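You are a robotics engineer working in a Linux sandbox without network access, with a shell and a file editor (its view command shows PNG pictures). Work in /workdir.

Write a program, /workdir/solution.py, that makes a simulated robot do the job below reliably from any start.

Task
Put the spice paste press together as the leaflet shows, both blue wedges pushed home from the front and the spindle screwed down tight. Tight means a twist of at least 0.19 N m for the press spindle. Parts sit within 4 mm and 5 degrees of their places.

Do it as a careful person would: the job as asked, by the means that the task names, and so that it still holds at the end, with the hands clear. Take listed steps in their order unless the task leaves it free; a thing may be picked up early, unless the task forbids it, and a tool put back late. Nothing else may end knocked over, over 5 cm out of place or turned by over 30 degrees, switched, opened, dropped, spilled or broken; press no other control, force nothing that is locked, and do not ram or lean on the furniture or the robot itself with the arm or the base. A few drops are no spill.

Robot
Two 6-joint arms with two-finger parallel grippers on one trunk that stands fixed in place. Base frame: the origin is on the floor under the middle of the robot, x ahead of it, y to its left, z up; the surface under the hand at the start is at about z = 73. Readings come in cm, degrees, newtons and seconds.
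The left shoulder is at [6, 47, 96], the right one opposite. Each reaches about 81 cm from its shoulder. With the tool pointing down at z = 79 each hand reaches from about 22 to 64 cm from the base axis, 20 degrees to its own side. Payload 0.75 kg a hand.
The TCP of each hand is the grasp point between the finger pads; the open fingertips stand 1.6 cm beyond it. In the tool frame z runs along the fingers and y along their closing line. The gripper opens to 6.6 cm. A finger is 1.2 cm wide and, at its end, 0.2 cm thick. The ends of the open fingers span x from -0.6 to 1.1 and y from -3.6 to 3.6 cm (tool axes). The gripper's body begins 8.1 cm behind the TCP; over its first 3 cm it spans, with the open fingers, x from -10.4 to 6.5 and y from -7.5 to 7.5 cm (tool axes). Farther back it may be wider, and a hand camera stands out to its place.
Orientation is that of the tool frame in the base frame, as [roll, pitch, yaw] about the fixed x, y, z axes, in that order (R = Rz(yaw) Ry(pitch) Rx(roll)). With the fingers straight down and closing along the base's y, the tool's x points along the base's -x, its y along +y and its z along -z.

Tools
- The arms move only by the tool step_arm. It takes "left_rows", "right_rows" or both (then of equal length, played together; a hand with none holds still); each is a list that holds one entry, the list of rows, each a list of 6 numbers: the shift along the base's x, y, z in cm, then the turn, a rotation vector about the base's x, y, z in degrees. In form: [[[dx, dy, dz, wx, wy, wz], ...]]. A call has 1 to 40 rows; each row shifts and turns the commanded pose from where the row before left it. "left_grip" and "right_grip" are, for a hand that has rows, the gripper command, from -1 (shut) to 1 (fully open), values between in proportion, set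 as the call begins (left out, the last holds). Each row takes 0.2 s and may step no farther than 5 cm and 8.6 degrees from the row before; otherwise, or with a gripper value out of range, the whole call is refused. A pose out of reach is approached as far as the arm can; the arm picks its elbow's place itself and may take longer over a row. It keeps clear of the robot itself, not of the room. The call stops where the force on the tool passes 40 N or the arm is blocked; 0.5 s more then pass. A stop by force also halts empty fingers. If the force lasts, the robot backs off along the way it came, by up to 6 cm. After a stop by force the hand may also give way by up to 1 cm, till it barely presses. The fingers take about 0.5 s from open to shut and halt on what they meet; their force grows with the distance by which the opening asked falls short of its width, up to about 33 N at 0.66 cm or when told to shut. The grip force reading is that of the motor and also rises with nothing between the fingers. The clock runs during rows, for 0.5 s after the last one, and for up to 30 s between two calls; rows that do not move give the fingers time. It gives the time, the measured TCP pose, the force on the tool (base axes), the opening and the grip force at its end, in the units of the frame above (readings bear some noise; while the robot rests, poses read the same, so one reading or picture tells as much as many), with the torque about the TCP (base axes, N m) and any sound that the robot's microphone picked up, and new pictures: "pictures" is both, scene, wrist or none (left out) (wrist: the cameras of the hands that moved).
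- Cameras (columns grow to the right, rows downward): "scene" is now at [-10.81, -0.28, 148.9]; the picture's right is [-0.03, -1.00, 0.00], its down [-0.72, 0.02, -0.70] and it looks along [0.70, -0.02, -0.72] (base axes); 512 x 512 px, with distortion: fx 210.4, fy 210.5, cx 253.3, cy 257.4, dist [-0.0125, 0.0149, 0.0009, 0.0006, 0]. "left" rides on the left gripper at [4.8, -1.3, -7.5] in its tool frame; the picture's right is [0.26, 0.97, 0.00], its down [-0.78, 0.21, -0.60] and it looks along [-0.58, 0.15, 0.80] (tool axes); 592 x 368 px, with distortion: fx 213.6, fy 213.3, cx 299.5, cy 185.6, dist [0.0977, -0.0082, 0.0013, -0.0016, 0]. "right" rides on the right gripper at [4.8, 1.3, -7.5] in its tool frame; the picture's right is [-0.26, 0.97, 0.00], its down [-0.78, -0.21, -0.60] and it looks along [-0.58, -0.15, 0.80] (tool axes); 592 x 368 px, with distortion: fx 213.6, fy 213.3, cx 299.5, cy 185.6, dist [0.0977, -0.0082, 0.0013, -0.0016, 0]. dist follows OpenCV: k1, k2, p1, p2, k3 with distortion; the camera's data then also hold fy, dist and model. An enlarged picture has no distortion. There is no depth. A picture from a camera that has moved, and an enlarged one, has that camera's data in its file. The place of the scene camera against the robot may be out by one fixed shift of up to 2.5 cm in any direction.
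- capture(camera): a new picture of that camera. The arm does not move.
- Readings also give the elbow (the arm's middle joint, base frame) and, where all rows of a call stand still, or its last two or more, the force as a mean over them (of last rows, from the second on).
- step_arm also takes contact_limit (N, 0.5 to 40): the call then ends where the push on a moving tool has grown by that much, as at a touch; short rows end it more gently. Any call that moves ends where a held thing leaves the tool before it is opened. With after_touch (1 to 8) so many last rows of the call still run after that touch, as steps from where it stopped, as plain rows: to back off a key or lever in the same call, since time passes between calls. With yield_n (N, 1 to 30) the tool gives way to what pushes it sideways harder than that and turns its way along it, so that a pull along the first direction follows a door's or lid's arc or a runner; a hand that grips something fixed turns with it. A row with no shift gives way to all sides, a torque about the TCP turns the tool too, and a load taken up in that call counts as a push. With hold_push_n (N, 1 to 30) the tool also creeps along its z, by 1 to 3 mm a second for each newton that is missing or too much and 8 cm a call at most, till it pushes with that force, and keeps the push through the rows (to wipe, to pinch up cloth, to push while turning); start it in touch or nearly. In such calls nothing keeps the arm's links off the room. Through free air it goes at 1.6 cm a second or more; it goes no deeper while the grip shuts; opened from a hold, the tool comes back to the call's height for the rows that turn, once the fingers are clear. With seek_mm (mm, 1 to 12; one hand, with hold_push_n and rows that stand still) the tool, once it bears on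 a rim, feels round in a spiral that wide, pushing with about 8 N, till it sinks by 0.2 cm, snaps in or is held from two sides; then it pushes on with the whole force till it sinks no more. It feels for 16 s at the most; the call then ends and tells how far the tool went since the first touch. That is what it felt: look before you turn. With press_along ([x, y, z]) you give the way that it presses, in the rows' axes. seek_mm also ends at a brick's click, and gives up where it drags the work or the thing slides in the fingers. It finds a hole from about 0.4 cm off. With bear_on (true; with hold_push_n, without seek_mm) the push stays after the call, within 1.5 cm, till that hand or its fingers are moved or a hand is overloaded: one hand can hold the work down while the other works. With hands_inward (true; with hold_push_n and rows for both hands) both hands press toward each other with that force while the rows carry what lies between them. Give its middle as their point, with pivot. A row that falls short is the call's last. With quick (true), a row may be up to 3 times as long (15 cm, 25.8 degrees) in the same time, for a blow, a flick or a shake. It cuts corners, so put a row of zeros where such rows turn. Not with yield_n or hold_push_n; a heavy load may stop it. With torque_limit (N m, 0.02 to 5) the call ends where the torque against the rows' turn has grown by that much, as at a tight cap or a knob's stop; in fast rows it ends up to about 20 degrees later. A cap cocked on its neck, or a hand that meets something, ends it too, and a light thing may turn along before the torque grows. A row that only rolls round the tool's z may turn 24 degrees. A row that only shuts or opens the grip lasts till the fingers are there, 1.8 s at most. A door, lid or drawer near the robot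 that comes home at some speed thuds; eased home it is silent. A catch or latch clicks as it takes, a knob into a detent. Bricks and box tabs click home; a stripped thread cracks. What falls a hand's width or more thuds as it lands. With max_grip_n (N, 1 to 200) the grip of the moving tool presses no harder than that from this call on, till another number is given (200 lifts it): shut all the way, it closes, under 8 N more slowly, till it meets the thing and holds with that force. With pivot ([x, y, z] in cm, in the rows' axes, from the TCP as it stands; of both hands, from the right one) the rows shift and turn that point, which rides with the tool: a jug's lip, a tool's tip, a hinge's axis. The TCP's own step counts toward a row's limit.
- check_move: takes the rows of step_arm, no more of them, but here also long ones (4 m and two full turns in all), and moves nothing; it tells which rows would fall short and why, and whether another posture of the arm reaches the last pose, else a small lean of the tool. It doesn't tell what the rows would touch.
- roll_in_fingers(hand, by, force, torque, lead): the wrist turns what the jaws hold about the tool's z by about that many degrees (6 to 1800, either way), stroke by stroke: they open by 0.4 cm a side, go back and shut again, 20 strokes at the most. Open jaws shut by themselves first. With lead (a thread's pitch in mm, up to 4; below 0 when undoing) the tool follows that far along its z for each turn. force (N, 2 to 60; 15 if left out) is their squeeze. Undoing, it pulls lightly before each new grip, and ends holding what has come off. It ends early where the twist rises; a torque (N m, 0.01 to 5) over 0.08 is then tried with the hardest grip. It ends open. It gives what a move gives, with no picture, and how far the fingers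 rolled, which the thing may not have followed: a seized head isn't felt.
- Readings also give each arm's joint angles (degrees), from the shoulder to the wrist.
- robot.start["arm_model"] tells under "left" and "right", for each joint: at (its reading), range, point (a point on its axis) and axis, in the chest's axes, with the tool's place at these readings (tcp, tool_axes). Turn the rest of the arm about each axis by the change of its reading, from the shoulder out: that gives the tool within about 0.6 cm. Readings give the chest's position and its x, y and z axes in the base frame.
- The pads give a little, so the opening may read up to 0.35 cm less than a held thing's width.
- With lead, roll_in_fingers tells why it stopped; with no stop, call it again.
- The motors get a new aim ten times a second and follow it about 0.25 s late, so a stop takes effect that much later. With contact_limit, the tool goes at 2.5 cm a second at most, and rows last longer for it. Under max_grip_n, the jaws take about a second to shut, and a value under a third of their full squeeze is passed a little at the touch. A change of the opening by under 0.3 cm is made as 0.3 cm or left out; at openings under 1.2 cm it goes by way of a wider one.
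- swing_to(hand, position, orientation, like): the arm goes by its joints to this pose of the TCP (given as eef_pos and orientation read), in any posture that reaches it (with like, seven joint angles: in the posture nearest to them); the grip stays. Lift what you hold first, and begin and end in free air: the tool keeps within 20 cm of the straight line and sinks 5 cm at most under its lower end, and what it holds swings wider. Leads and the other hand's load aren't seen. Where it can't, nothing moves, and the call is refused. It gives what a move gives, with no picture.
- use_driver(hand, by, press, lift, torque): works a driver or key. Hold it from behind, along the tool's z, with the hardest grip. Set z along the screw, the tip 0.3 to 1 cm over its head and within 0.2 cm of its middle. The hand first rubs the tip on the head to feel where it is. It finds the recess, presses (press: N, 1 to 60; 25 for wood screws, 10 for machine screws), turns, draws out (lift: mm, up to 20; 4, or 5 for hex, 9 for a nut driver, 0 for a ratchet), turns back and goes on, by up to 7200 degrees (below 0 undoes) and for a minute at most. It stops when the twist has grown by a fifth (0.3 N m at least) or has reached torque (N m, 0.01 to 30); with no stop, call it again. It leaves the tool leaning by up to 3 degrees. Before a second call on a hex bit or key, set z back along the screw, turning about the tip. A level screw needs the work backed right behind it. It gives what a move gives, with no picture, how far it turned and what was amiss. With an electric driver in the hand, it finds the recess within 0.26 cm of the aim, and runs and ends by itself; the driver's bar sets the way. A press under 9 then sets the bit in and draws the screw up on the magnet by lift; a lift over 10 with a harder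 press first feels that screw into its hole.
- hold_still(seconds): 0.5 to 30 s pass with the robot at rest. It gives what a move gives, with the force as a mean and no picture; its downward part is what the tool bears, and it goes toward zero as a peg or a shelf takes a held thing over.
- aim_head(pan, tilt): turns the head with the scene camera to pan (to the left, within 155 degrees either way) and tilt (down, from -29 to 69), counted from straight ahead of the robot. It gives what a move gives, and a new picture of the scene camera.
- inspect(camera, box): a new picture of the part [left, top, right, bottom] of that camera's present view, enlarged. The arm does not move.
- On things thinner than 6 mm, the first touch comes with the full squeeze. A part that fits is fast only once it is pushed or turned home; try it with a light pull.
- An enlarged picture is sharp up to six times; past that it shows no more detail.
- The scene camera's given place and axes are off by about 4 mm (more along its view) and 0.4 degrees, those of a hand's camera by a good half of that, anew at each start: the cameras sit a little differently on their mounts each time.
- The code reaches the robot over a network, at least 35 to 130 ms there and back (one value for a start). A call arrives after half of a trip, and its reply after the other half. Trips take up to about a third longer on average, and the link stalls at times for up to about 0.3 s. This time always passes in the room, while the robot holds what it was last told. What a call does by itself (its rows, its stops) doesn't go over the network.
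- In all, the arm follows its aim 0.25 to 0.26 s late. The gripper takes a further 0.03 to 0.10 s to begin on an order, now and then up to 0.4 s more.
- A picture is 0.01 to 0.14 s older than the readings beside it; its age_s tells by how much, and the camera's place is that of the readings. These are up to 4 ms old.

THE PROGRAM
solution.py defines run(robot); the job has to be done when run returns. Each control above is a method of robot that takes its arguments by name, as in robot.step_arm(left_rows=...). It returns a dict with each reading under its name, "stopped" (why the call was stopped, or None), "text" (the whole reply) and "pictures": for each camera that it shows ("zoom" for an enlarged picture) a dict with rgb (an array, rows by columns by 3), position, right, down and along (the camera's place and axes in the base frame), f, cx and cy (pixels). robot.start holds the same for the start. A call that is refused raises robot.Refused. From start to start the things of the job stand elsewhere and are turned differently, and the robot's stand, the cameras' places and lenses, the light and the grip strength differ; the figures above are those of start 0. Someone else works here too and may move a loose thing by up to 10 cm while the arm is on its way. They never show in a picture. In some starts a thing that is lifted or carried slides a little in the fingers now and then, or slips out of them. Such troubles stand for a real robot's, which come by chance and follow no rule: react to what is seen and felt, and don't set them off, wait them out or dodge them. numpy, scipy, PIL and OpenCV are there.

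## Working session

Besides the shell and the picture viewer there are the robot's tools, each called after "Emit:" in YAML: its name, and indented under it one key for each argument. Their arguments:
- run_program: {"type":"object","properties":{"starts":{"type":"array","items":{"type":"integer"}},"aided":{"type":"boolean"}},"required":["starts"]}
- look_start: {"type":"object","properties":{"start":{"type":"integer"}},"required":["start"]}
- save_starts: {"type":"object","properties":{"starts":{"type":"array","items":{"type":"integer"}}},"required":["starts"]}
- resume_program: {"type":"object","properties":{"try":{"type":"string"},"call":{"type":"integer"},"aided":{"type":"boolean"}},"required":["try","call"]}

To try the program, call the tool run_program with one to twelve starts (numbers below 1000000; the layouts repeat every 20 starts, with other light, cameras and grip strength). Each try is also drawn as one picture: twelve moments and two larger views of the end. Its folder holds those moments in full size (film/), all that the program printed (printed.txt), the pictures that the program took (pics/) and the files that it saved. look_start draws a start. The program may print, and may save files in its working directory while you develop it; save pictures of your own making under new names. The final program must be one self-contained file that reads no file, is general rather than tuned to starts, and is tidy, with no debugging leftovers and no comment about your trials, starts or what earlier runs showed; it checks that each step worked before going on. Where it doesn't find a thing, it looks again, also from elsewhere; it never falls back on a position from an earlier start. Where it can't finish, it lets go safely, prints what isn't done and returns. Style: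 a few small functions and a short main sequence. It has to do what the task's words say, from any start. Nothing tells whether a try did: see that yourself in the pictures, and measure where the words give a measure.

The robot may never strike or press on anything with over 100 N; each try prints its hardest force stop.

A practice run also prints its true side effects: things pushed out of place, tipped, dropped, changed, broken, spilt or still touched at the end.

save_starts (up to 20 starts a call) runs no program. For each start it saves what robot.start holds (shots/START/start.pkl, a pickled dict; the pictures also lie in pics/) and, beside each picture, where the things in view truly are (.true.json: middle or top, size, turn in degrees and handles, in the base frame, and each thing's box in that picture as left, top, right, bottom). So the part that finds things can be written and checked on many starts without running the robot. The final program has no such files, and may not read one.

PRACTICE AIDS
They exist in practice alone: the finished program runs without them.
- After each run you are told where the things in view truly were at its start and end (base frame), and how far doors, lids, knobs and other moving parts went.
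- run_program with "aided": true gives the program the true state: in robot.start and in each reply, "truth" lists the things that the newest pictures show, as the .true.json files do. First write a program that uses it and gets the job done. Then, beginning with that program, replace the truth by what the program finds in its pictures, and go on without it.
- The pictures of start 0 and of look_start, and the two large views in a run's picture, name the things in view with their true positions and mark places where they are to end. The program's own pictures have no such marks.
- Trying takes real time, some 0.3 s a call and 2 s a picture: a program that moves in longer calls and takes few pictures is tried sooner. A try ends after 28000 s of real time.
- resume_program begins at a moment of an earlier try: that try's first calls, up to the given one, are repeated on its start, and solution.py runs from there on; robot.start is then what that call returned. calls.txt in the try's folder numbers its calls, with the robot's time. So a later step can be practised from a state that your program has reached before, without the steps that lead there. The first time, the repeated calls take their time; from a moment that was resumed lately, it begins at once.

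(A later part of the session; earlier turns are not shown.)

View /tmp/a.jpg

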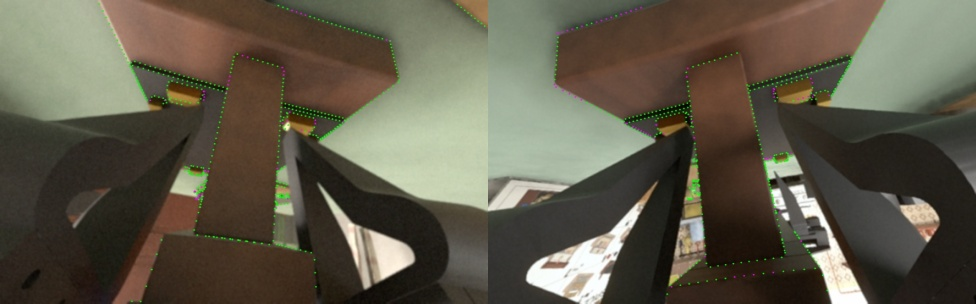

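```bash
cd /workdir; ls; wc -l src/*.py dev/*.py
```

```text
dev
pics
runs
shots
solution.py
src
start0
   209 src/a_geom.py
   155 src/b_models.py
   264 src/c_see.py
   155 src/d_arm.py
   248 src/e_cell.py
   113 src/f_plan.py
   354 src/g_job.py
     7 dev/build.py
    11 dev/calls.py
    75 dev/debug.py
    12 dev/draw.py
     6 dev/ed.py
    40 dev/fit_kf.py
    34 dev/fit_lag.py
    34 dev/fric.py
   120 dev/hdr.py
     6 dev/lib.py
     4 dev/m.py
    13 dev/mont.py
    27 dev/offline.py
    14 dev/pecks.py
    21 dev/plan.py
    14 dev/plot.py
    52 dev/pmodels.py
    22 dev/replay.py
    13 dev/t1.py
    13 dev/t2.py
     7 dev/t3.py
  2043 total
```

```bash
cd /workdir; cat src/a_geom.py src/b_models.py
```

```text
import itertools
from contextlib import suppress

import cv2
import numpy as np
from scipy.linalg import block_diag
from scipy.spatial import ConvexHull
from scipy.spatial.transform import Rotation


class Failed(Exception):
    """A step could not be done."""


class Lost(Failed):
    """Things are not as they were taken to be."""


# ---------------------------------------------------------------- poses (4 x 4, cm and degrees)

X, Y, Z = np.eye(3)


def pose(shift=(0, 0, 0), turn=(0, 0, 0)):
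    T = np.eye(4)
    T[:3, :3] = cv2.Rodrigues(np.radians(np.array(turn, float)))[0]
    T[:3, 3] = shift
    return T


def at(x=0.0, y=0.0, z=0.0):
    return pose((x, y, z))


def rot(x=0.0, y=0.0, z=0.0):
    return pose(turn=(x, y, z))


def inv(T):
    return np.linalg.inv(T)


def apply(T, points):
    return np.asarray(points, float) @ T[:3, :3].T + T[:3, 3]


def twist(T):
    """The shift and the rotation vector of a pose."""
    return np.r_[T[:3, 3], Rotation.from_matrix(T[:3, :3]).as_rotvec(degrees=True)]


def step_between(A, B):
    """The shift and the turn, in the base's axes, that lead from pose A to pose B."""
    return np.r_[B[:3, 3] - A[:3, 3], twist(B @ inv(A))[3:]]


def stepped(T, step):
    """Pose T shifted, and turned about its own origin, in the base's axes."""
    moved = pose(turn=step[3:]) @ T
    moved[:3, 3] = T[:3, 3] + step[:3]
    return moved


def distance(A, B):
    """How far two poses differ, in cm; ten degrees count as one cm."""
    return norm(norm(step_between(A, B).reshape(2, 3)) * (1, 0.1))


def yaw_of(T):
    return np.degrees(np.arctan2(T[1, 0] - T[0, 1], T[0, 0] + T[1, 1]))


def tilt_of(T):
    return np.degrees(np.arccos(np.clip(T[2, 2], -1, 1)))


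def norm(v):
    return np.linalg.norm(v, axis=-1)


def unit(v):
    return v / (norm(v)[..., None] + 1e-12)


# ---------------------------------------------------------------- shapes

class Solid:
    """A convex piece of a part. Its edges are rounded by the given radius."""

    def __init__(self, corners, colour=None, radius=0.0):
        self.corners, self.colour, self.radius = np.array(corners, float), colour, radius
        hull = ConvexHull(self.corners)
        self.planes = hull.equations[np.unique(hull.equations.round(4) + 0.0, axis=0, return_index=True)[1]]
        self.edges = []
        for face, neighbours in enumerate(hull.neighbors):
            for k, other in enumerate(neighbours):
                n1, n2 = hull.equations[face, :3], hull.equations[other, :3]
                if face < other and n1 @ n2 < 0.9999:
                    self.edges.append((*np.delete(hull.simplices[face], k), n1, n2))


def span(a):
    return (-a, a) if np.isscalar(a) else a


def corners(x, y, z):
    """Corners of a box; each side is a range, or a half width about zero."""
    return list(itertools.product(span(x), span(y), span(z)))


def box(x, y, z, colour=None, radius=0.0):
    return Solid(corners(x, y, z), colour, radius)


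def loft(sections, colour=None):
    """The hull of level rectangles, each given by its two sides and its height."""
    return Solid([c for x, y, z in sections for c in corners(x, y, [z])], colour)


def drum(r, z, colour=None, radius=0.0, x=0.0, y=0.0, sides=20):
    a = np.arange(sides) * 2 * np.pi / sides
    return Solid([(x + r * np.cos(t), y + r * np.sin(t), h) for t in a for h in z], colour, radius)


def mirrored(solids, axis):
    flip = np.where(np.arange(3) == "xyz".index(axis), -1, 1)
    return solids + [Solid(s.corners * flip, s.colour, s.radius) for s in solids]


class Shape:
    """A union of solids, with points sampled along the edges that show on it."""

    def __init__(self, solids, pitch=0.25):
        self.solids = solids
        self.planes = np.vstack([s.planes for s in solids])
        self.first = np.cumsum([0] + [len(s.planes) for s in solids[:-1]])
        self.corners = np.vstack([s.corners for s in solids])
        self.middle = (self.corners.min(0) + self.corners.max(0)) / 2
        self.size = norm(self.corners - self.middle).max()
        rows = []
        for k, s in enumerate(solids):
            for i, j, n1, n2 in s.edges:
                a, b = s.corners[i], s.corners[j]
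                count = max(1, int(norm(b - a) / pitch))
                for t in (np.arange(count) + 0.5) / count:
                    rows.append([*(a + t * (b - a)), *unit(b - a), *n1, *n2, k, i, j, t])
        rows = np.array(rows).reshape(-1, 16)
        beside = unit(np.cross(rows[:, 3:6], rows[:, 6:9]))
        around = [rows[:, :3] + 0.02 * (np.cos(a) * rows[:, 6:9] + np.sin(a) * beside)
                  for a in np.arange(0.1, 2 * np.pi, np.pi / 16)]
        filled = sum(self.contains(p) for p in around) / 32
        bend = np.arccos(np.clip((rows[:, 6:9] * rows[:, 9:12]).sum(1), -1, 1)) / (2 * np.pi)
        convex, hollow = abs(filled - 0.5 + bend) < 0.04, (filled > 0.6) & (filled < 0.9)
        rows, self.hollow = rows[convex | hollow], hollow[convex | hollow]
        self.points, self.along, self.n1, self.n2 = np.split(rows[:, :12], 4, axis=1)
        self.radius = np.array([solids[int(k)].radius for k in rows[:, 12]])
        self.colour = np.array([solids[int(k)].colour for k in rows[:, 12]])
        self.source = rows[:, 12:]
        samples = np.vstack([[s.corners.mean(0) for s in solids], self.corners, self.points])
        self.probes = samples[np.unique(samples // 0.6, axis=0, return_index=True)[1]]

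    def distance(self, points):
        """How far points lie outside the shape, at least; below zero inside."""
        heights = points @ self.planes[:, :3].T + self.planes[:, 3]
        return np.maximum.reduceat(heights, self.first, axis=1).min(1)

    def contains(self, points):
        return self.distance(points) < 0

    def hides(self, eye, points, margin=0.0):
        """Which points the shape, grown by the margin, hides from the eye."""
        rays = points - eye
        near = norm(np.cross(unit(rays), self.middle - eye)) < self.size + 2 * margin
        slope = rays[near] @ self.planes[:, :3].T
        with np.errstate(divide="ignore", invalid="ignore"):
            t = (margin - self.planes[:, :3] @ eye - self.planes[:, 3]) / slope
        enter = np.maximum.reduceat(np.where(slope < 0, t, 0), self.first, axis=1)
        leave = np.minimum.reduceat(np.where(slope >= 0, t, 1), self.first, axis=1)
        near[near] = (np.maximum(enter, 0) < np.minimum(leave, 1)).any(1)
        return near


class Body:
    """A thing, hand or camera, with its pose relative to what carries it."""

    def __init__(self, name, shape=None, local=np.eye(4), parent=None, margin=-0.02):
        self.name, self.shape, self.local, self.parent, self.margin = name, shape, local, parent, margin

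    @property
    def world(self):
        return self.parent.world @ self.local if self.parent else self.local

    def put(self, world, parent=None):
        self.parent = parent
        self.local = inv(parent.world) @ world if parent else world

    def rides_on(self, other):
        return self is other or (self.parent is not None and self.parent.rides_on(other))


def clearance(shapes, bodies):
    """The least gap, up to 3 cm, between shapes at their poses and the bodies."""
    gap = 3.0
    for (shape, T), body in itertools.product(shapes, bodies):
        across = inv(body.world) @ T
        if body.shape.distance(apply(across, [shape.middle]))[0] < shape.size + gap:
            gap = min(gap, body.shape.distance(apply(across, shape.probes)).min(),
                      shape.distance(apply(inv(across), body.shape.probes)).min())
    return gap


# ---------------------------------------------------------------- the press and the hands
# Each part is drawn as it sits in the press: x to the back, y to the left, origin under its middle.

def base_shape():
    def cleat(x, y):
        return loft([(x, y, 3.4), (x, y, 3.95), (np.add(x, (0.2, -0.2)), np.add(y, (0.2, -0.2)), 4.43)], "brass")

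    post = [box(1.3, (8.9, 11.1), (3.1, 11.2), "mahogany", 0.1),
            box(0.8, (9.1, 10.9), (11.2, 13.12), "mahogany"),
            box(0.8, (9.1, 9.55), (13.12, 14.02), "mahogany"),
            box(0.8, (10.45, 10.9), (13.12, 14.02), "mahogany"),
            loft([(0.8, (9.1, 10.9), 14.02), (0.8, (9.1, 10.9), 14.7), (0.53, (9.33, 10.67), 15.4)], "mahogany")]
    cleats = mirrored([cleat((5.3, 6.08), (4.53, 6.5)), cleat((2.73, 4.7), (7.6, 8.38))], "x")
    return Shape([box(7, 12, (0, 3.1), "mahogany", 0.3), box(6.6, 8.7, (3.1, 3.4), "black")]
                 + mirrored(post + cleats, "y"))


def frame_shape():
    sections = ((0.26, 0), (0.26, 3.13), (0.35, 3.4))
    cheeks = [loft([((4.4, 4.8), (slot, 7.1), z) for slot, z in sections], "pine"),
              loft([((slot, 4.4), (6.7, 7.1), z) for slot, z in sections], "pine")]
    return Shape(mirrored([box((4.8, 5.2), 7.5, (0, 3.4), "pine")], "x")
                 + mirrored([box(4.8, (7.1, 7.5), (0, 3.4), "pine")] + mirrored(cheeks, "x"), "y"))


def long_shape():
    return Shape(mirrored([box(0.2, (0.26, 7.05), (0, 3.4), "steel")], "y") + [box(0.2, 0.26, (0, 1.7), "steel")])


def short_shape():
    return Shape(mirrored([box((0.26, 4.75), 0.2, (0, 3.4), "steel")], "x") + [box(0.26, 0.2, (1.7, 3.4), "steel")])


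def block_shape(colour):
    return Shape([box(2.0, 3.15, (0, 2.18), colour), box(0.6, 1.6, (2.18, 4.58), colour, 0.12)])


def plate_shape():
    prongs = mirrored(mirrored([box((1.43, 2.4), (8.75, 10.8), (0, 0.7), "steel")], "x"), "y")
    return Shape([box(3.3, 8.75, (0, 0.7), "steel"), drum(1.3, (0.7, 2.28), "brass")] + prongs)


def beam_shape():
    end = [box(2, (10.98, 12.2), (0, 1.98), "mahogany")] + mirrored([box((0.89, 2), (9.01, 10.98), (0, 1.98), "mahogany")], "x")
    return Shape([box(2, 9.01, (0, 1.98), "mahogany"), drum(1.3, (1.98, 2.3), "brass")] + mirrored(end, "y"))


def wedge_shape():
    shaft = [c for x, y in ((-0.9, 0.35), (2.15, 0.35), (2.9, 0.18)) for c in corners([x], y, (0, 0.7))]
    return Shape([box((-2.9, -0.9), 0.7, (0, 1.9), "blue", 0.1), Solid(shaft, "blue")])


def spindle_shape():
    lobes = [drum(0.78, (4.6, 6.2), "black", 0.15, 1.63 * np.sin(a), 1.63 * np.cos(a), 12)
             for a in np.arange(6) * np.pi / 3]
    return Shape([drum(2.08, (4.6, 6.2), "black", 0.15, sides=24), drum(0.55, (0, 3), "steel"),
                  drum(1.1, (3, 3.4), "steel"), drum(0.55, (3.4, 4.6), "steel")] + lobes)


def finger_shape(side):
    """A finger: its end, drawn closely, and the rest."""
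    end = (corners((-0.19, 0.84), (0, side * 0.08), [1.8]) + corners((-1.25, 1.86), [side * 0.28], [-1.5])
           + corners((-0.85, 1.47), [side * 1.55], [-1.5]))
    rest = (((-1.25, 1.86), 1.55, -1.5), ((-1.9, 2.8), 2.3, -3.8), ((-2.1, 3.1), 2.5, -4.8), ((-1.6, 2.6), 2.5, -7))
    return Shape([Solid(end), loft([(x, (side * 0.28, side * thick), z) for x, thick, z in rest])])


def hand_shape(camera_y):
    """The gripper without its fingers: rail, motor, wrist, camera and the housing opposite the camera."""
    return Shape([box((-2, 2.4), 7.3, (-9.6, -7)), box((-3.8, 2), 2.4, (-14, -8.8)), box(3.2, 3.2, (-23, -14)),
                  box((4.1, 6.4), (camera_y - 1.1, camera_y + 1.1), (-9.3, -7.1)),
                  box((-11.5, -3.8), 2.4, (-14, -9.6))], pitch=0.6)


class Thing(Body):
    """Something on the table. Its turns about z are those that leave it looking the same; its rests
    are the ways it can lie; a grip is a point for the pads, the axis they close along, and the width.
    Rough grips serve only to move it to a better place."""

    def __init__(self, name, shape, turns=(0, 180), rests=(np.eye(4),), grips=(), rough_grips=()):
        super().__init__(name, shape, margin=-0.02)
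        self.turns, self.rests, self.grips, self.rough_grips = turns, rests, grips, [*grips, *rough_grips]


class Part(Thing):
    """A part that goes to its seat on its host. It comes from the way out; at the entry, that far
    out, it first meets its guides. Its play is how far it may sit off the seat."""

    way_out, leeway = Z, 0.45                           # it counts as home within the leeway

    def __init__(self, name, shape, host, seat, entry, play=(0.06, 0.06, 0.03, 0.15, 0.15, 0.5), **more):
        super().__init__(name, shape, **more)
        self.host, self.seat, self.entry, self.play = host, at(*seat), entry, play

    def goal(self, gap=0.0):
        """The pose so far before the seat."""
        return self.host.world @ self.seat @ at(*gap * self.way_out)

    def lead_in(self, held_at):
        """The poses, from its seat, by which it goes into its guides when held at that point."""
        return [at(z=self.entry + 0.35), at(z=self.entry - 0.7)]


class Divider(Part):
    def lead_in(self, held_at):
        """The held end dips into its slot and is laid against the wall; then the other end follows."""
        half = self.shape.corners.max(0) * (1, 1, 0)
        end = np.sign(held_at) * (half == half.max())
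        tilt = rot(*np.cross(Z, end) * np.degrees(0.35 / half.max()))
        steps = (0.7, -0.15, tilt), (-0.1, -0.15, tilt), (-0.1, 0.2, tilt), (-0.7, 0.15, rot())
        return [at(*Z * (self.entry + rise) + shift * end) @ turn for rise, shift, turn in steps]


class Wedge(Part):
    way_out, leeway = -X, 0.95

    def lead_in(self, held_at):
        """The tip, held low, is set on the beam and slides along it into the post."""
        tilt = at(x=2.9) @ rot(y=10) @ at(x=-2.9)
        return [at(-self.entry - gap, 0, rise) @ tilt for gap, rise in ((0.45, 0.35), (0.45, -0.35), (-0.75, -0.35))]


def press_parts():
    """The base, and the parts in the leaflet's order."""
    base = Thing("base", base_shape(), grips=[((0, y, z), axis, width) for y in (-10, 10) for z in (5.3, 6, 6.7)
                                              for axis, width in ((Y, 2.2), (X, 2.6))])
    frame = Part("mould frame", frame_shape(), base, (0, 0, 3.4), 1.05,
                 grips=[((x, y, 3.2), X, 0.8) for x in (-4.8, 4.8) for y in (-2.5, 2.5)]
                 + [((x, y, 3.2), Y, 0.8) for x in (-2.2, 2.2) for y in (-7.1, 7.1)])
    long = Divider("long divider", long_shape(), frame, (0, 0, 0), 3.4, grips=[((0, y, 3.8), X, 0.4) for y in (-2.4, 2.4)])
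    short = Divider("short divider", short_shape(), frame, (0, 0, 0), 3.4, grips=[((x, 0, 3.8), Y, 0.4) for x in (-2.1, 2.1)])
    blocks = [Part(colour + " block", block_shape(colour), frame, (x, y, 0), 3.4, grips=[((0, 0, 4.6), X, 1.2)])
              for colour, y in (("red", 3.45), ("black", -3.45)) for x in (2.3, -2.3)]
    plate = Part("pressure plate", plate_shape(), base, (0, 0, 8.0), 3.2, grips=[((0, 0, 2.85), X, 2.6)],
                 rough_grips=[((0, 0, 2.85), Y, 2.6)])
    beam = Part("beam", beam_shape(), base, (0, 0, 11.2), 4.2, grips=[((0, 0, 2.3), X, 4.0)])
    wedges = [Wedge("wedge", wedge_shape(), base, (0.1, y, 13.2), 3.8, play=(0.4, 0.06, 0.03, 0.5, 0.3, 1.5),
                    turns=(0,), grips=[((-2, 0, 2.2), Y, 1.4)]) for y in (-10, 10)]
    spindle = Part("spindle", spindle_shape(), beam, (0, 0, 0.45), 1.85, play=(0.06, 0.06, 0.3, 0.5, 0.5, 10),
                   turns=range(0, 360, 60), rests=[at(z=1)],
                   grips=[((0, 0, 6.4), axis, width) for axis, width in ((X, 4.2), (Y, 4.8))])
    return base, [frame, long, short, *blocks, plate, beam, *wedges, spindle]


def stands(parts):
    """The rails that the dividers stand in at first, and the spindle's holder."""
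    def rails(x, y, axis):
        return mirrored([box(x, y, (0, 1.15), "oak", 0.1)], axis)

    solids = {"long divider": rails((0.22, 1.02), 5, "x"), "short divider": rails(3.5, (0.22, 1.02), "y"),
              "spindle": mirrored([box((0.6, 1.78), 1.78, (-1, 2.98), "oak")], "x")
              + mirrored([box(0.6, (0.6, 1.78), (-1, 2.98), "oak")], "y")}
    return [Body("stand", Shape(solids[part.name]), parent=part) for part in parts if part.name in solids]
```

```bash
cd /workdir; cat src/c_see.py src/d_arm.py
```

```text
# ---------------------------------------------------------------- pictures and edge fitting

# Logarithms of red to green, blue to green and brightness, each against the table top's.
COLOURS = {"oak": (0.37, -0.2, -0.1), "pine": (0.3, -0.19, 0.1), "steel": (0.24, -0.01, -0.25),
           "mahogany": (0.48, -0.12, -0.73), "black": (0.2, 0.05, -1.1), "red": (0.89, -0.17, -0.77),
           "blue": (-0.14, 0.51, -0.28)}


def camera_pose(data):
    T = at(*data["position"])
    T[:3, :3] = Rotation.from_matrix(np.c_[data["right"], data["down"], data["along"]]).as_matrix()
    return T


def stitched(tiles):
    """One picture out of several enlargements from the same camera pose."""
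    f = min(t["f"] for t in tiles)
    centres = np.array([(t["cx"], t["cy"]) for t in tiles]) * [[f / t["f"]] for t in tiles]
    sizes = np.array([t["rgb"].shape[1::-1] for t in tiles]) * [[f / t["f"]] for t in tiles]
    centre = centres.max(0)
    size = (centre - centres + sizes).max(0).astype(int)
    rgb = np.zeros((size[1], size[0], 3), np.uint8)
    for t, own in zip(tiles, centres):
        cv2.warpAffine(t["rgb"], np.c_[np.eye(2) * f / t["f"], centre - own], size.tolist(), rgb,
                       borderMode=cv2.BORDER_TRANSPARENT)
    return {**tiles[0], "rgb": rgb, "f": f, "cx": centre[0], "cy": centre[1]}


def edge_strength(slope, brightness):
    return np.clip((slope / (brightness + 40) - 0.04) / 0.16, 0, 1)


def widened(image, reach):
    disc = cv2.getStructuringElement(cv2.MORPH_ELLIPSE, (2 * reach + 1,) * 2)
    return cv2.GaussianBlur(cv2.dilate(image, disc), (0, 0), 0.5 * reach)


class Picture:
    """A picture and the camera (a Body) that took it."""

    def __init__(self, data, camera):
        self.camera = camera
        self.rgb = cv2.GaussianBlur(data["rgb"].astype(np.float32), (0, 0), 0.7)
        self.focus = np.array([data["f"], data.get("fy", data["f"])])
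        self.centre = np.array([data["cx"], data["cy"]])
        self.dist = data.get("dist", np.zeros(5))
        self.extent = np.array(self.rgb.shape[1::-1])

    def pixels(self, points):
        """Pixels of points that are given in the camera's frame."""
        xy = points[..., :2] / np.maximum(points[..., 2:], 0.5)
        if np.any(self.dist):
            k1, k2, p1, p2, _ = self.dist
            x, y, r2 = xy[..., 0], xy[..., 1], np.minimum((xy ** 2).sum(-1), 4)
            radial = 1 + k1 * r2 + k2 * r2 ** 2
            xy = np.stack([x * radial + 2 * p1 * x * y + p2 * (r2 + 2 * x * x),
                           y * radial + 2 * p2 * x * y + p1 * (r2 + 2 * y * y)], -1)
        return xy * self.focus + self.centre

    def project(self, points):
        return self.pixels(apply(inv(self.camera.world), points))

    def shows(self, uv, border=3):
        return ((uv > border) & (uv < self.extent - 1 - border)).all(-1)

    def colours(self, uv):
        flat = uv.reshape(len(uv), -1, 2).astype(np.float32)
        found = cv2.remap(self.rgb, flat, None, cv2.INTER_LINEAR, borderMode=cv2.BORDER_REPLICATE)
        return found.reshape(*uv.shape[:-1], 3)

    def sample(self, image, uv, *layer):
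        u, v = np.moveaxis(np.clip(uv + 0.5, 0, self.extent - 1).astype(np.int32), -1, 0)
        return image[(*layer, v, u)]

    def colour_map(self, name, table_colour):
        """How well each pixel fits the named colour, from 0 to 1."""
        r, g, b = np.moveaxis(np.log((self.rgb + 12) / (np.float32(table_colour) + 12)), 2, 0)
        gaps = (np.stack([r - g, b - g, (r + g + b) / 3], -1) - COLOURS[name]) / (0.09, 0.08, 0.45)
        fits = np.exp(-0.5 * (gaps ** 2).sum(-1)).astype(np.float32)
        return cv2.GaussianBlur(cv2.morphologyEx(fits, cv2.MORPH_OPEN, np.ones((4, 4))), (0, 0), 2)

    def edge_maps(self, reach, known=()):
        """For each of six directions, how clear an edge across it lies within reach of each pixel.
        The known edges are left out."""
        gx, gy = (cv2.Sobel(self.rgb, -1, *order, scale=0.25) for order in ((1, 0), (0, 1)))
        slopes = np.float32([norm(np.cos(a) * gx + np.sin(a) * gy) for a in np.arange(6) * np.pi / 6])
        steepest = slopes.max(0) + 1e-6
        strength = edge_strength(steepest, self.rgb.mean(2))
        for uv in (uv for edges in known for uv in edges.uv):
            cv2.circle(strength, np.round(uv).astype(int).tolist(), 3, 0, -1)
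        maps = np.array([widened(strength * (slope / steepest) ** 6, reach) for slope in slopes])
        return maps - 0.6 * maps.mean(0)

    def rate(self, maps, uv, normals, colour=None, outline=None):
        """How well each row of edge points lies on the edge maps, with the colour inside its outline
        and not outside. Rare directions count more."""
        direction = np.round(np.arctan2(normals[:, 1], normals[:, 0]) * 6 / np.pi).astype(int) % 6
        weight = np.bincount(direction)[direction] ** -0.5
        score = self.sample(maps, uv, direction)
        if colour is not None:
            beside = np.float32(6 * normals)
            score = 0.6 * score + outline * (self.sample(colour, uv - beside) - 0.7 * self.sample(colour, uv + beside))
        return (score * self.shows(uv)) @ weight / weight.sum()


class Edges:
    """The edge points of a body that a picture should show, and the edges found beside them."""

    def __init__(self, picture, body, others=(), spacing=4.0, border=3):
        self.picture, self.body = picture, body
        shape, to_camera = body.shape, inv(picture.camera.world) @ body.world
        eye = inv(to_camera)[:3, 3]
        view = unit(eye - shape.points)
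        facing = np.stack([(view * shape.n1).sum(1), (view * shape.n2).sum(1)])
        outline = (facing.prod(0) < 0) & ~shape.hollow
        sharp = ((shape.n1 * shape.n2).sum(1) < 0.85) & (shape.radius < 0.13)
        crease = sharp & np.where(shape.hollow, facing.max(0) > 0.1, facing.min(0) > 0.05)
        seen = apply(to_camera, shape.points)
        index = np.flatnonzero((outline | crease) & (seen[:, 2] > 3) & picture.shows(picture.pixels(seen), border))
        probes = apply(body.world, shape.points[index] + 0.05 * view[index])
        for other in {body, *others} - {picture.camera.parent} if len(index) else ():
            back = inv(other.world)
            margin = -0.02 if other is body else other.margin
            shown = ~other.shape.hides(apply(back, picture.camera.world[:3, 3]), apply(back, probes), margin)
            index, probes = index[shown], probes[shown]
        inward = -(shape.n1 + shape.n2)[index]
        out = unit(np.cross(shape.along[index], view[index]))
        out *= np.where((out * inward).sum(1) > 0, -1, 1)[:, None]
        depth = inward / (1 + (shape.n1 * shape.n2).sum(1))[index, None]
        rounding = np.where(outline[index, None], depth + out, 0) * shape.radius[index, None]
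        points = shape.points[index] + rounding
        uv, ahead, outside = (picture.pixels(apply(to_camera, points + d))
                              for d in (0, 0.01 * shape.along[index], 0.01 * out))
        normal = unit(ahead - uv) @ [[0, 1], [-1, 0]]
        normal *= np.sign((normal * (outside - uv)).sum(1))[:, None]
        keep = np.unique(np.c_[uv // spacing, shape.source[index, :3]], axis=0, return_index=True)[1]
        keep = keep[norm(ahead - uv)[keep] > 0.002 * picture.focus[0] / seen[index[keep], 2]]
        self.index, self.points, self.uv, self.normal = index[keep], points[keep], uv[keep], normal[keep]
        self.bounds = outline[self.index] & (shape.colour[self.index] == shape.solids[0].colour)

    def search(self, width):
        """Finds the colour edges along each point's normal, with their strengths."""
        s = np.arange(-int(width) - 3, int(width) + 4.0)
        tangent = self.normal @ [[0, 1], [-1, 0]]
        line = self.uv[:, None] + s[:, None] * self.normal[:, None]
        profile = sum(self.picture.colours(line + k * tangent[:, None]) for k in (-2, -1, 0, 1, 2)) / 5
        slope = norm(profile[:, 2:] - profile[:, :-2])
        before, here, after = slope[:, :-2], slope[:, 1:-1], slope[:, 2:]
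        peak = (here > before) & (here >= after) & self.picture.shows(line[:, 2:-2], 1)
        self.offsets = s[2:-2] + np.where(peak, 0.5 * (after - before) / (2 * here - before - after + 1e-6), 0)
        self.strength = peak * edge_strength(here, profile[:, 2:-2].mean(2))

    def misses(self, blur):
        """How far the found edges lie from the points now, in pixels, and how much each counts."""
        uv = self.picture.project(apply(self.body.world, self.points))
        gap = self.offsets - ((uv - self.uv) * self.normal).sum(1)[:, None]
        weight = self.strength * np.exp(-0.5 * (gap / blur) ** 2)
        total = weight.sum(1) + 1e-9
        return (weight * gap).sum(1) / total, total / (total + 0.15)

    def slopes(self, frames):
        """How the points move along their normals for each cm and degree of each frame's own twist."""
        world = apply(self.body.world, self.points)
        uv = self.picture.project(world)
        grad = np.stack([((self.picture.project(world + 0.01 * axis) - uv) * self.normal).sum(1) / 0.01
                         for axis in np.eye(3)], 1)
        columns = np.zeros((len(world), len(frames), 6))
        for k, frame in enumerate(frames):
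            sign = self.body.rides_on(frame) - self.picture.camera.rides_on(frame)
            if sign:
                own = sign * grad @ frame.world[:3, :3]
                columns[:, k] = np.c_[own, np.radians(np.cross(apply(inv(frame.world), world), own))]
        return columns.reshape(len(world), -1)


def spread(*sigmas):
    """The covariance of a twist whose six numbers vary independently."""
    return np.diag(np.maximum(sigmas, 1e-4) ** 2)


def fit(pictures, bodies, free, others=(), blurs=(4.0, 2.0, 1.2, 0.8), expected=None):
    """Moves the free frames, each within its covariance about its expected pose, until the bodies'
    edges lie on those in the pictures. Gives the edges and the covariances that remain."""
    expected = {frame: frame.local for frame in free} | (expected or {})
    prior = block_diag(*(np.linalg.inv(cov) for cov in free.values()))
    for blur in blurs:
        found = [Edges(p, b, [*bodies, *others]) for p in pictures for b in bodies]
        found = [e for e in found if len(e.points)]
        for e in found:
            e.search(3 * blur)
            e.jacobian = e.slopes(free)
        for _ in range(5):
            A = prior
            b = -prior @ np.concatenate([twist(inv(expected[frame]) @ frame.local) for frame in free])
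            for e in found:
                miss, weight = e.misses(blur)
                weighted = e.jacobian.T * weight / (1.5 * blur) ** 2
                A, b = A + weighted @ e.jacobian, b + weighted @ miss
            for frame, change in zip(free, np.linalg.solve(A, b).reshape(-1, 6)):
                frame.local = frame.local @ pose(change[:3], change[3:])
    cov = np.linalg.inv(A)
    return found, {frame: cov[6 * k:6 * k + 6, 6 * k:6 * k + 6] for k, frame in enumerate(free)}


def agreement(found, bodies=None):
    """The share of the bodies' edge points that lie on an edge in the pictures; few points count less."""
    weights = [e.misses(0.8)[1] for e in found if bodies is None or e.body in bodies]
    return sum(w.sum() for w in weights) / (sum(map(len, weights)) + 6)


def likely_twists(picture, bodies, others, frame, cov, count):
    """Searches the frame's covariance for the twists that lay the bodies best on the picture's edges."""
    found = [Edges(picture, b, [*bodies, *others], spacing=7) for b in bodies]
    points = np.vstack([apply(inv(frame.world) @ e.body.world, e.points) for e in found])
    if len(points) < 10:
        return np.zeros((1, 6))
    few = slice(None, None, len(points) // 200 + 1)
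    points, normals = points[few], np.vstack([e.normal for e in found])[few]
    sign = -1 if picture.camera.rides_on(frame) else 1
    random, twists = np.random.default_rng(0), np.zeros((1, 6))
    for scale, reach in ((1.3, 9), (0.3, 4)):
        twists = np.vstack([twists, np.resize(twists, (3000, 6)) + scale * random.multivariate_normal(np.zeros(6), cov, 3000)])
        moved = points + sign * (twists[:, None, :3] + np.cross(np.radians(twists[:, None, 3:]), points))
        score = picture.rate(picture.edge_maps(reach), picture.project(apply(frame.world, moved)), normals)
        twists = twists[np.argsort(0.003 * (twists @ np.linalg.inv(cov) * twists).sum(1) - score)[:40]]
    return distinct(twists, lambda a, b: norm(a[:3] - b[:3]) + 0.2 * norm(a[3:] - b[3:]) > 0.8, count)


def best_fit(pictures, bodies, others, frame, cov, guesses=3):
    """Moves one frame, from wherever in its covariance it may be, to where the bodies fit best.
    Gives the agreement."""
    expected, results = frame.local, []
    for change in likely_twists(pictures[0], bodies, others, frame, cov, guesses) if guesses else [np.zeros(6)]:
        frame.local = expected @ pose(change[:3], change[3:])
        found, _ = fit(pictures, bodies, {frame: cov}, others, (3, 1.5, 0.9), {frame: expected})
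        results.append((agreement(found), frame.local))
    quality, frame.local = max(results, key=lambda r: r[0])
    return quality


def likely_poses(picture, maps, colour, shape, attitudes, places, count=10):
    """The poses, out of the attitudes at the places, that lay the shape best on the edge maps."""
    rated, to_camera = [], inv(picture.camera.world)
    tiles = np.unique(places[:, :2] // 36, axis=0, return_inverse=True)[1].ravel()
    for tile, attitude in itertools.product(set(tiles), attitudes):
        near = places[tiles == tile]
        e = Edges(picture, Body("trial", shape, at(*near.mean(0)) @ attitude), border=-np.inf)
        if len(e.points) >= 10:
            few = slice(None, None, len(e.points) // 70 + 1)
            seen = np.float32(apply(to_camera @ attitude, e.points[few])) + np.float32(near @ to_camera[:3, :3].T)[:, None]
            score = picture.rate(maps, picture.pixels(seen), e.normal[few], colour, e.bounds[few])
            rated += [(score[i], at(*near[i]) @ attitude) for i in np.argsort(-score)[:10]]
    poses = [T for _, T in sorted(rated, key=lambda r: -r[0])]
    return distinct(poses, lambda A, B: norm(apply(A, shape.corners) - apply(B, shape.corners)).max() > 1.1, count)


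def distinct(ranked, differ, count):
    chosen = []
    for item in ranked:
        if len(chosen) < count and all(differ(item, other) for other in chosen):
            chosen.append(item)
    return chosen


# ---------------------------------------------------------------- the arms

LINKS = ((0, 0, 0), (0, 0, 0), (5.955, 0, 30), (0, 0, 30), (0, 0, 0), (0, 0, 0))
AXES = np.array([Z, Y, Y, Z, Y, Z])
TOOL = 19.97                                            # from the wrist's centre to the TCP
LIMITS = np.array([(-170, -100, 24, -165, 12, -170), (170, 68, 170, 165, 122, 170)])
FRICTION = np.array([0.12, 1.25, 0.3, 0.12, 0.13, 0.1])  # how far each joint trails its command, in degrees
OPEN = 6.6
# What may be wrong in an arm's readings: each joint's zero, its sag under load, the arm's place against
# the scene camera, the camera's place on the hand, and a rest that holds only nearby.
ERRORS = np.r_[[1.3] * 6, [1.2] * 6, [1.3] * 3, [0.1] * 3, 0.25, 0.25, 0.25, 0.6, 0.6, 0.6]
# What else keeps an arm from its command: an offset of the commanded pose, and each joint's sag.
OFFSET = np.r_[[0.5] * 3, [0.7] * 3, np.zeros(6)]
SAG = np.r_[np.zeros(6), 0.3, 1, 1, 0.7, 1, 0.5]


def senses(path):
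    """Which way each joint turns along the path; zero where it is not worth a move."""
    way = path[-1] - path[0]
    return np.sign(way) * (abs(way) > np.maximum(0.15 * FRICTION, 0.05))


class Arm:
    """An arm's kinematics, its command, and what its camera has taught about its readings."""

    def __init__(self, side, start):
        self.side, self.held = side, None
        self.shoulder = np.add(start["chest position"], start["arm_model"][side]["point"][1])
        self.hand = Body(side + " hand", hand_shape(-1.3 if side == "left" else 1.3), margin=0.6)
        self.fingers = [Body("finger", finger_shape(s), parent=self.hand, margin=0.08) for s in (1, -1)]
        self.forearm = Body("forearm", Shape([box(3, 3, (-2, 32))], pitch=5), margin=1.0)
        self.grasp = Body("grasp", parent=self.hand)
        self.errors, self.cov = np.zeros(len(ERRORS)), np.diag(ERRORS ** 2)
        self.read(start)
        self.camera = Body("camera", local=inv(self.reported) @ camera_pose(start["pictures"][side]), parent=self.hand)
        self.command, self.learnt_at = self.reported, self.joints
        self.trail, self.trail_cov = np.zeros(12), np.diag((OFFSET + SAG) ** 2)

    def read(self, reading):
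        self.reported = at(*reading[self.side + "_eef_pos"])
        self.reported[:3, :3] = Rotation.from_euler("xyz", reading[self.side + "_orientation"], degrees=True).as_matrix()
        self.joints, self.width = self.inverse(self.reported), reading[self.side + "_width"]
        self.torque = -self.reported[:3, 2] @ reading[self.side + "_wrist_torque"]
        self.hand.local = self.reported @ self.correction(self.joints)
        self.forearm.local = self.hand.local @ inv(self.reported) @ self.links(self.joints)[2]
        for finger, sign in zip(self.fingers, (1, -1)):
            finger.local = at(y=sign * self.width / 2)

    def links(self, joints):
        """The frames of the six joints and of the tool."""
        frames = [at(*self.shoulder)]
        for link, axis, angle in zip(LINKS, AXES, joints):
            frames.append(frames[-1] @ pose(link, axis * angle))
        return np.array(frames[1:] + [frames[-1] @ at(z=TOOL)])

    def inverse(self, T):
        wrist = T[:3, 3] - TOOL * T[:3, 2] - self.shoulder
        upper, fore, crook = norm(LINKS[2]), LINKS[3][2], np.arctan2(LINKS[2][0], LINKS[2][2])
        elbow = np.arccos(np.clip((wrist @ wrist - upper ** 2 - fore ** 2) / (2 * upper * fore), -1, 1))
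        lean = np.arctan2(norm(wrist[:2]), wrist[2]) - np.arctan2(fore * np.sin(elbow), upper + fore * np.cos(elbow))
        arm = np.degrees([np.arctan2(wrist[1], wrist[0]), lean - crook, elbow + crook])
        R = (rot(z=arm[0]) @ rot(y=arm[1] + arm[2])).T @ T
        return np.r_[arm, np.degrees(np.arctan2([R[1, 2], norm(R[:2, 2]), R[2, 1]], [R[0, 2], R[2, 2], -R[2, 0]]))]

    def jacobian(self, joints):
        """How a degree of each joint moves the tool, in the base's axes."""
        frames = self.links(joints)
        axes = np.einsum("nij,nj->ni", frames[:6, :3, :3], AXES)
        return np.c_[np.radians(np.cross(axes, frames[6, :3, 3] - frames[:6, :3, 3])), axes].T

    def effects(self, joints):
        """How each of the errors moves the tool, in the tool's own axes."""
        J, R = self.jacobian(joints), self.links(joints)[6, :3, :3]
        turns = np.r_[R.T @ J[:3], R.T @ J[3:]]
        levers = (np.cross(J[3:].T, 10 * R[:, 2])[:, 2] - np.degrees(J[2])) / (40, 40, 30, 10, 10, 10)
        return np.c_[turns, turns * levers, np.r_[R.T, np.zeros((3, 3))], np.eye(6, 3), np.eye(6)]

    def correction(self, joints):
        error = self.effects(joints) @ self.errors
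        return pose(error[:3], error[3:])

    def pose_at(self, joints):
        return self.links(joints)[6] @ self.correction(joints)

    def joints_for(self, T):
        """The joints' readings that truly put the tool at T."""
        joints = self.inverse(T)
        for _ in range(2):
            joints = self.inverse(T @ inv(self.correction(joints)))
        return joints

    def slack(self, T):
        """How many degrees the joints stay within their limits with the tool at T."""
        for solve in (self.inverse, self.joints_for):
            joints = solve(T)
            slack = min((joints - LIMITS[0]).min(), (LIMITS[1] - joints).min())
            if slack < -12:
                break
        return slack

    def doubt(self):
        """The covariance of the hand's pose, grown with the way it has come since the last look."""
        kept = np.exp(-0.02 - norm(self.joints - self.learnt_at) / 60)
        scale = np.r_[np.ones(len(ERRORS) - 6), np.full(6, kept)]
        self.errors, self.learnt_at = self.errors * scale, self.joints
        self.cov = self.cov * np.outer(scale, scale) + np.diag((1 - scale ** 2) * ERRORS ** 2)
        self.hand.local = self.reported @ self.correction(self.joints)
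        H = self.effects(self.joints)
        return H @ self.cov @ H.T

    def learn(self, cov):
        """Takes over the hand's pose as a picture has shown it, with its covariance."""
        H = self.effects(self.joints)
        before = H @ self.cov @ H.T
        gain = self.cov @ H.T @ np.linalg.inv(before)
        self.errors = self.errors + gain @ (twist(inv(self.reported) @ self.hand.local) - H @ self.errors)
        self.cov = self.cov - gain @ (before - cov) @ gain.T

    def path_to(self, T, straight, count):
        """Joint angles from here to T, along a straight line or as the joints go."""
        if not straight:
            return np.linspace(self.joints, self.joints_for(T), count + 1)
        way = step_between(self.hand.world, T)
        return np.array([self.joints] + [self.joints_for(stepped(self.hand.world, way * (k + 1) / count)) for k in range(count)])

    def poses_to(self, T, straight, count):
        return [self.pose_at(joints) for joints in self.path_to(T, straight, count)]

    def rows(self, path):
        """The rows that lead the joints along the path; the first take up their friction."""
        poses = [stepped(self.links(joints + self.trail[6:] + FRICTION * senses(path))[6], self.trail[:6]) for joints in path]
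        lead_in, count = step_between(self.command, poses[0]), int(distance(self.command, poses[0]) / 0.7) + 1
        poses = [stepped(self.command, lead_in * k / count) for k in range(count)] + poses
        self.command = poses[-1]
        return [step_between(A, B).tolist() for A, B in itertools.pairwise(poses)]

    def learn_trail(self, path):
        """Learns how the arm trails its command from where it has ended after the path, in free air."""
        J, way = self.jacobian(self.joints), norm(path[-1] - path[0])
        H = np.c_[np.eye(6), J]
        cov = self.trail_cov + np.diag(OFFSET ** 2 * (0.002 + 0.0001 * way) + SAG ** 2 * (0.0025 + 0.0007 * way))
        noise = spread(*[0.08] * 6) + J @ spread(*FRICTION * np.where(senses(path), 0.15, 0.7)) @ J.T
        gain = cov @ H.T @ np.linalg.inv(H @ cov @ H.T + noise)
        self.trail = self.trail + gain @ step_between(self.reported, self.links(path[-1])[6])
        self.trail_cov = cov - gain @ H @ cov

    def forget_command(self):
        """Takes the command to be where the robot has set it by itself, at the readings."""
        self.command, self.trail_cov = self.reported, self.trail_cov + np.diag(OFFSET ** 2)

    def shapes(self, T, width):
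        """The gripper's shapes and their poses with the tool at T."""
        return [(self.hand.shape, T)] + [(f.shape, T @ at(y=s * width / 2)) for f, s in zip(self.fingers, (1, -1))]
```

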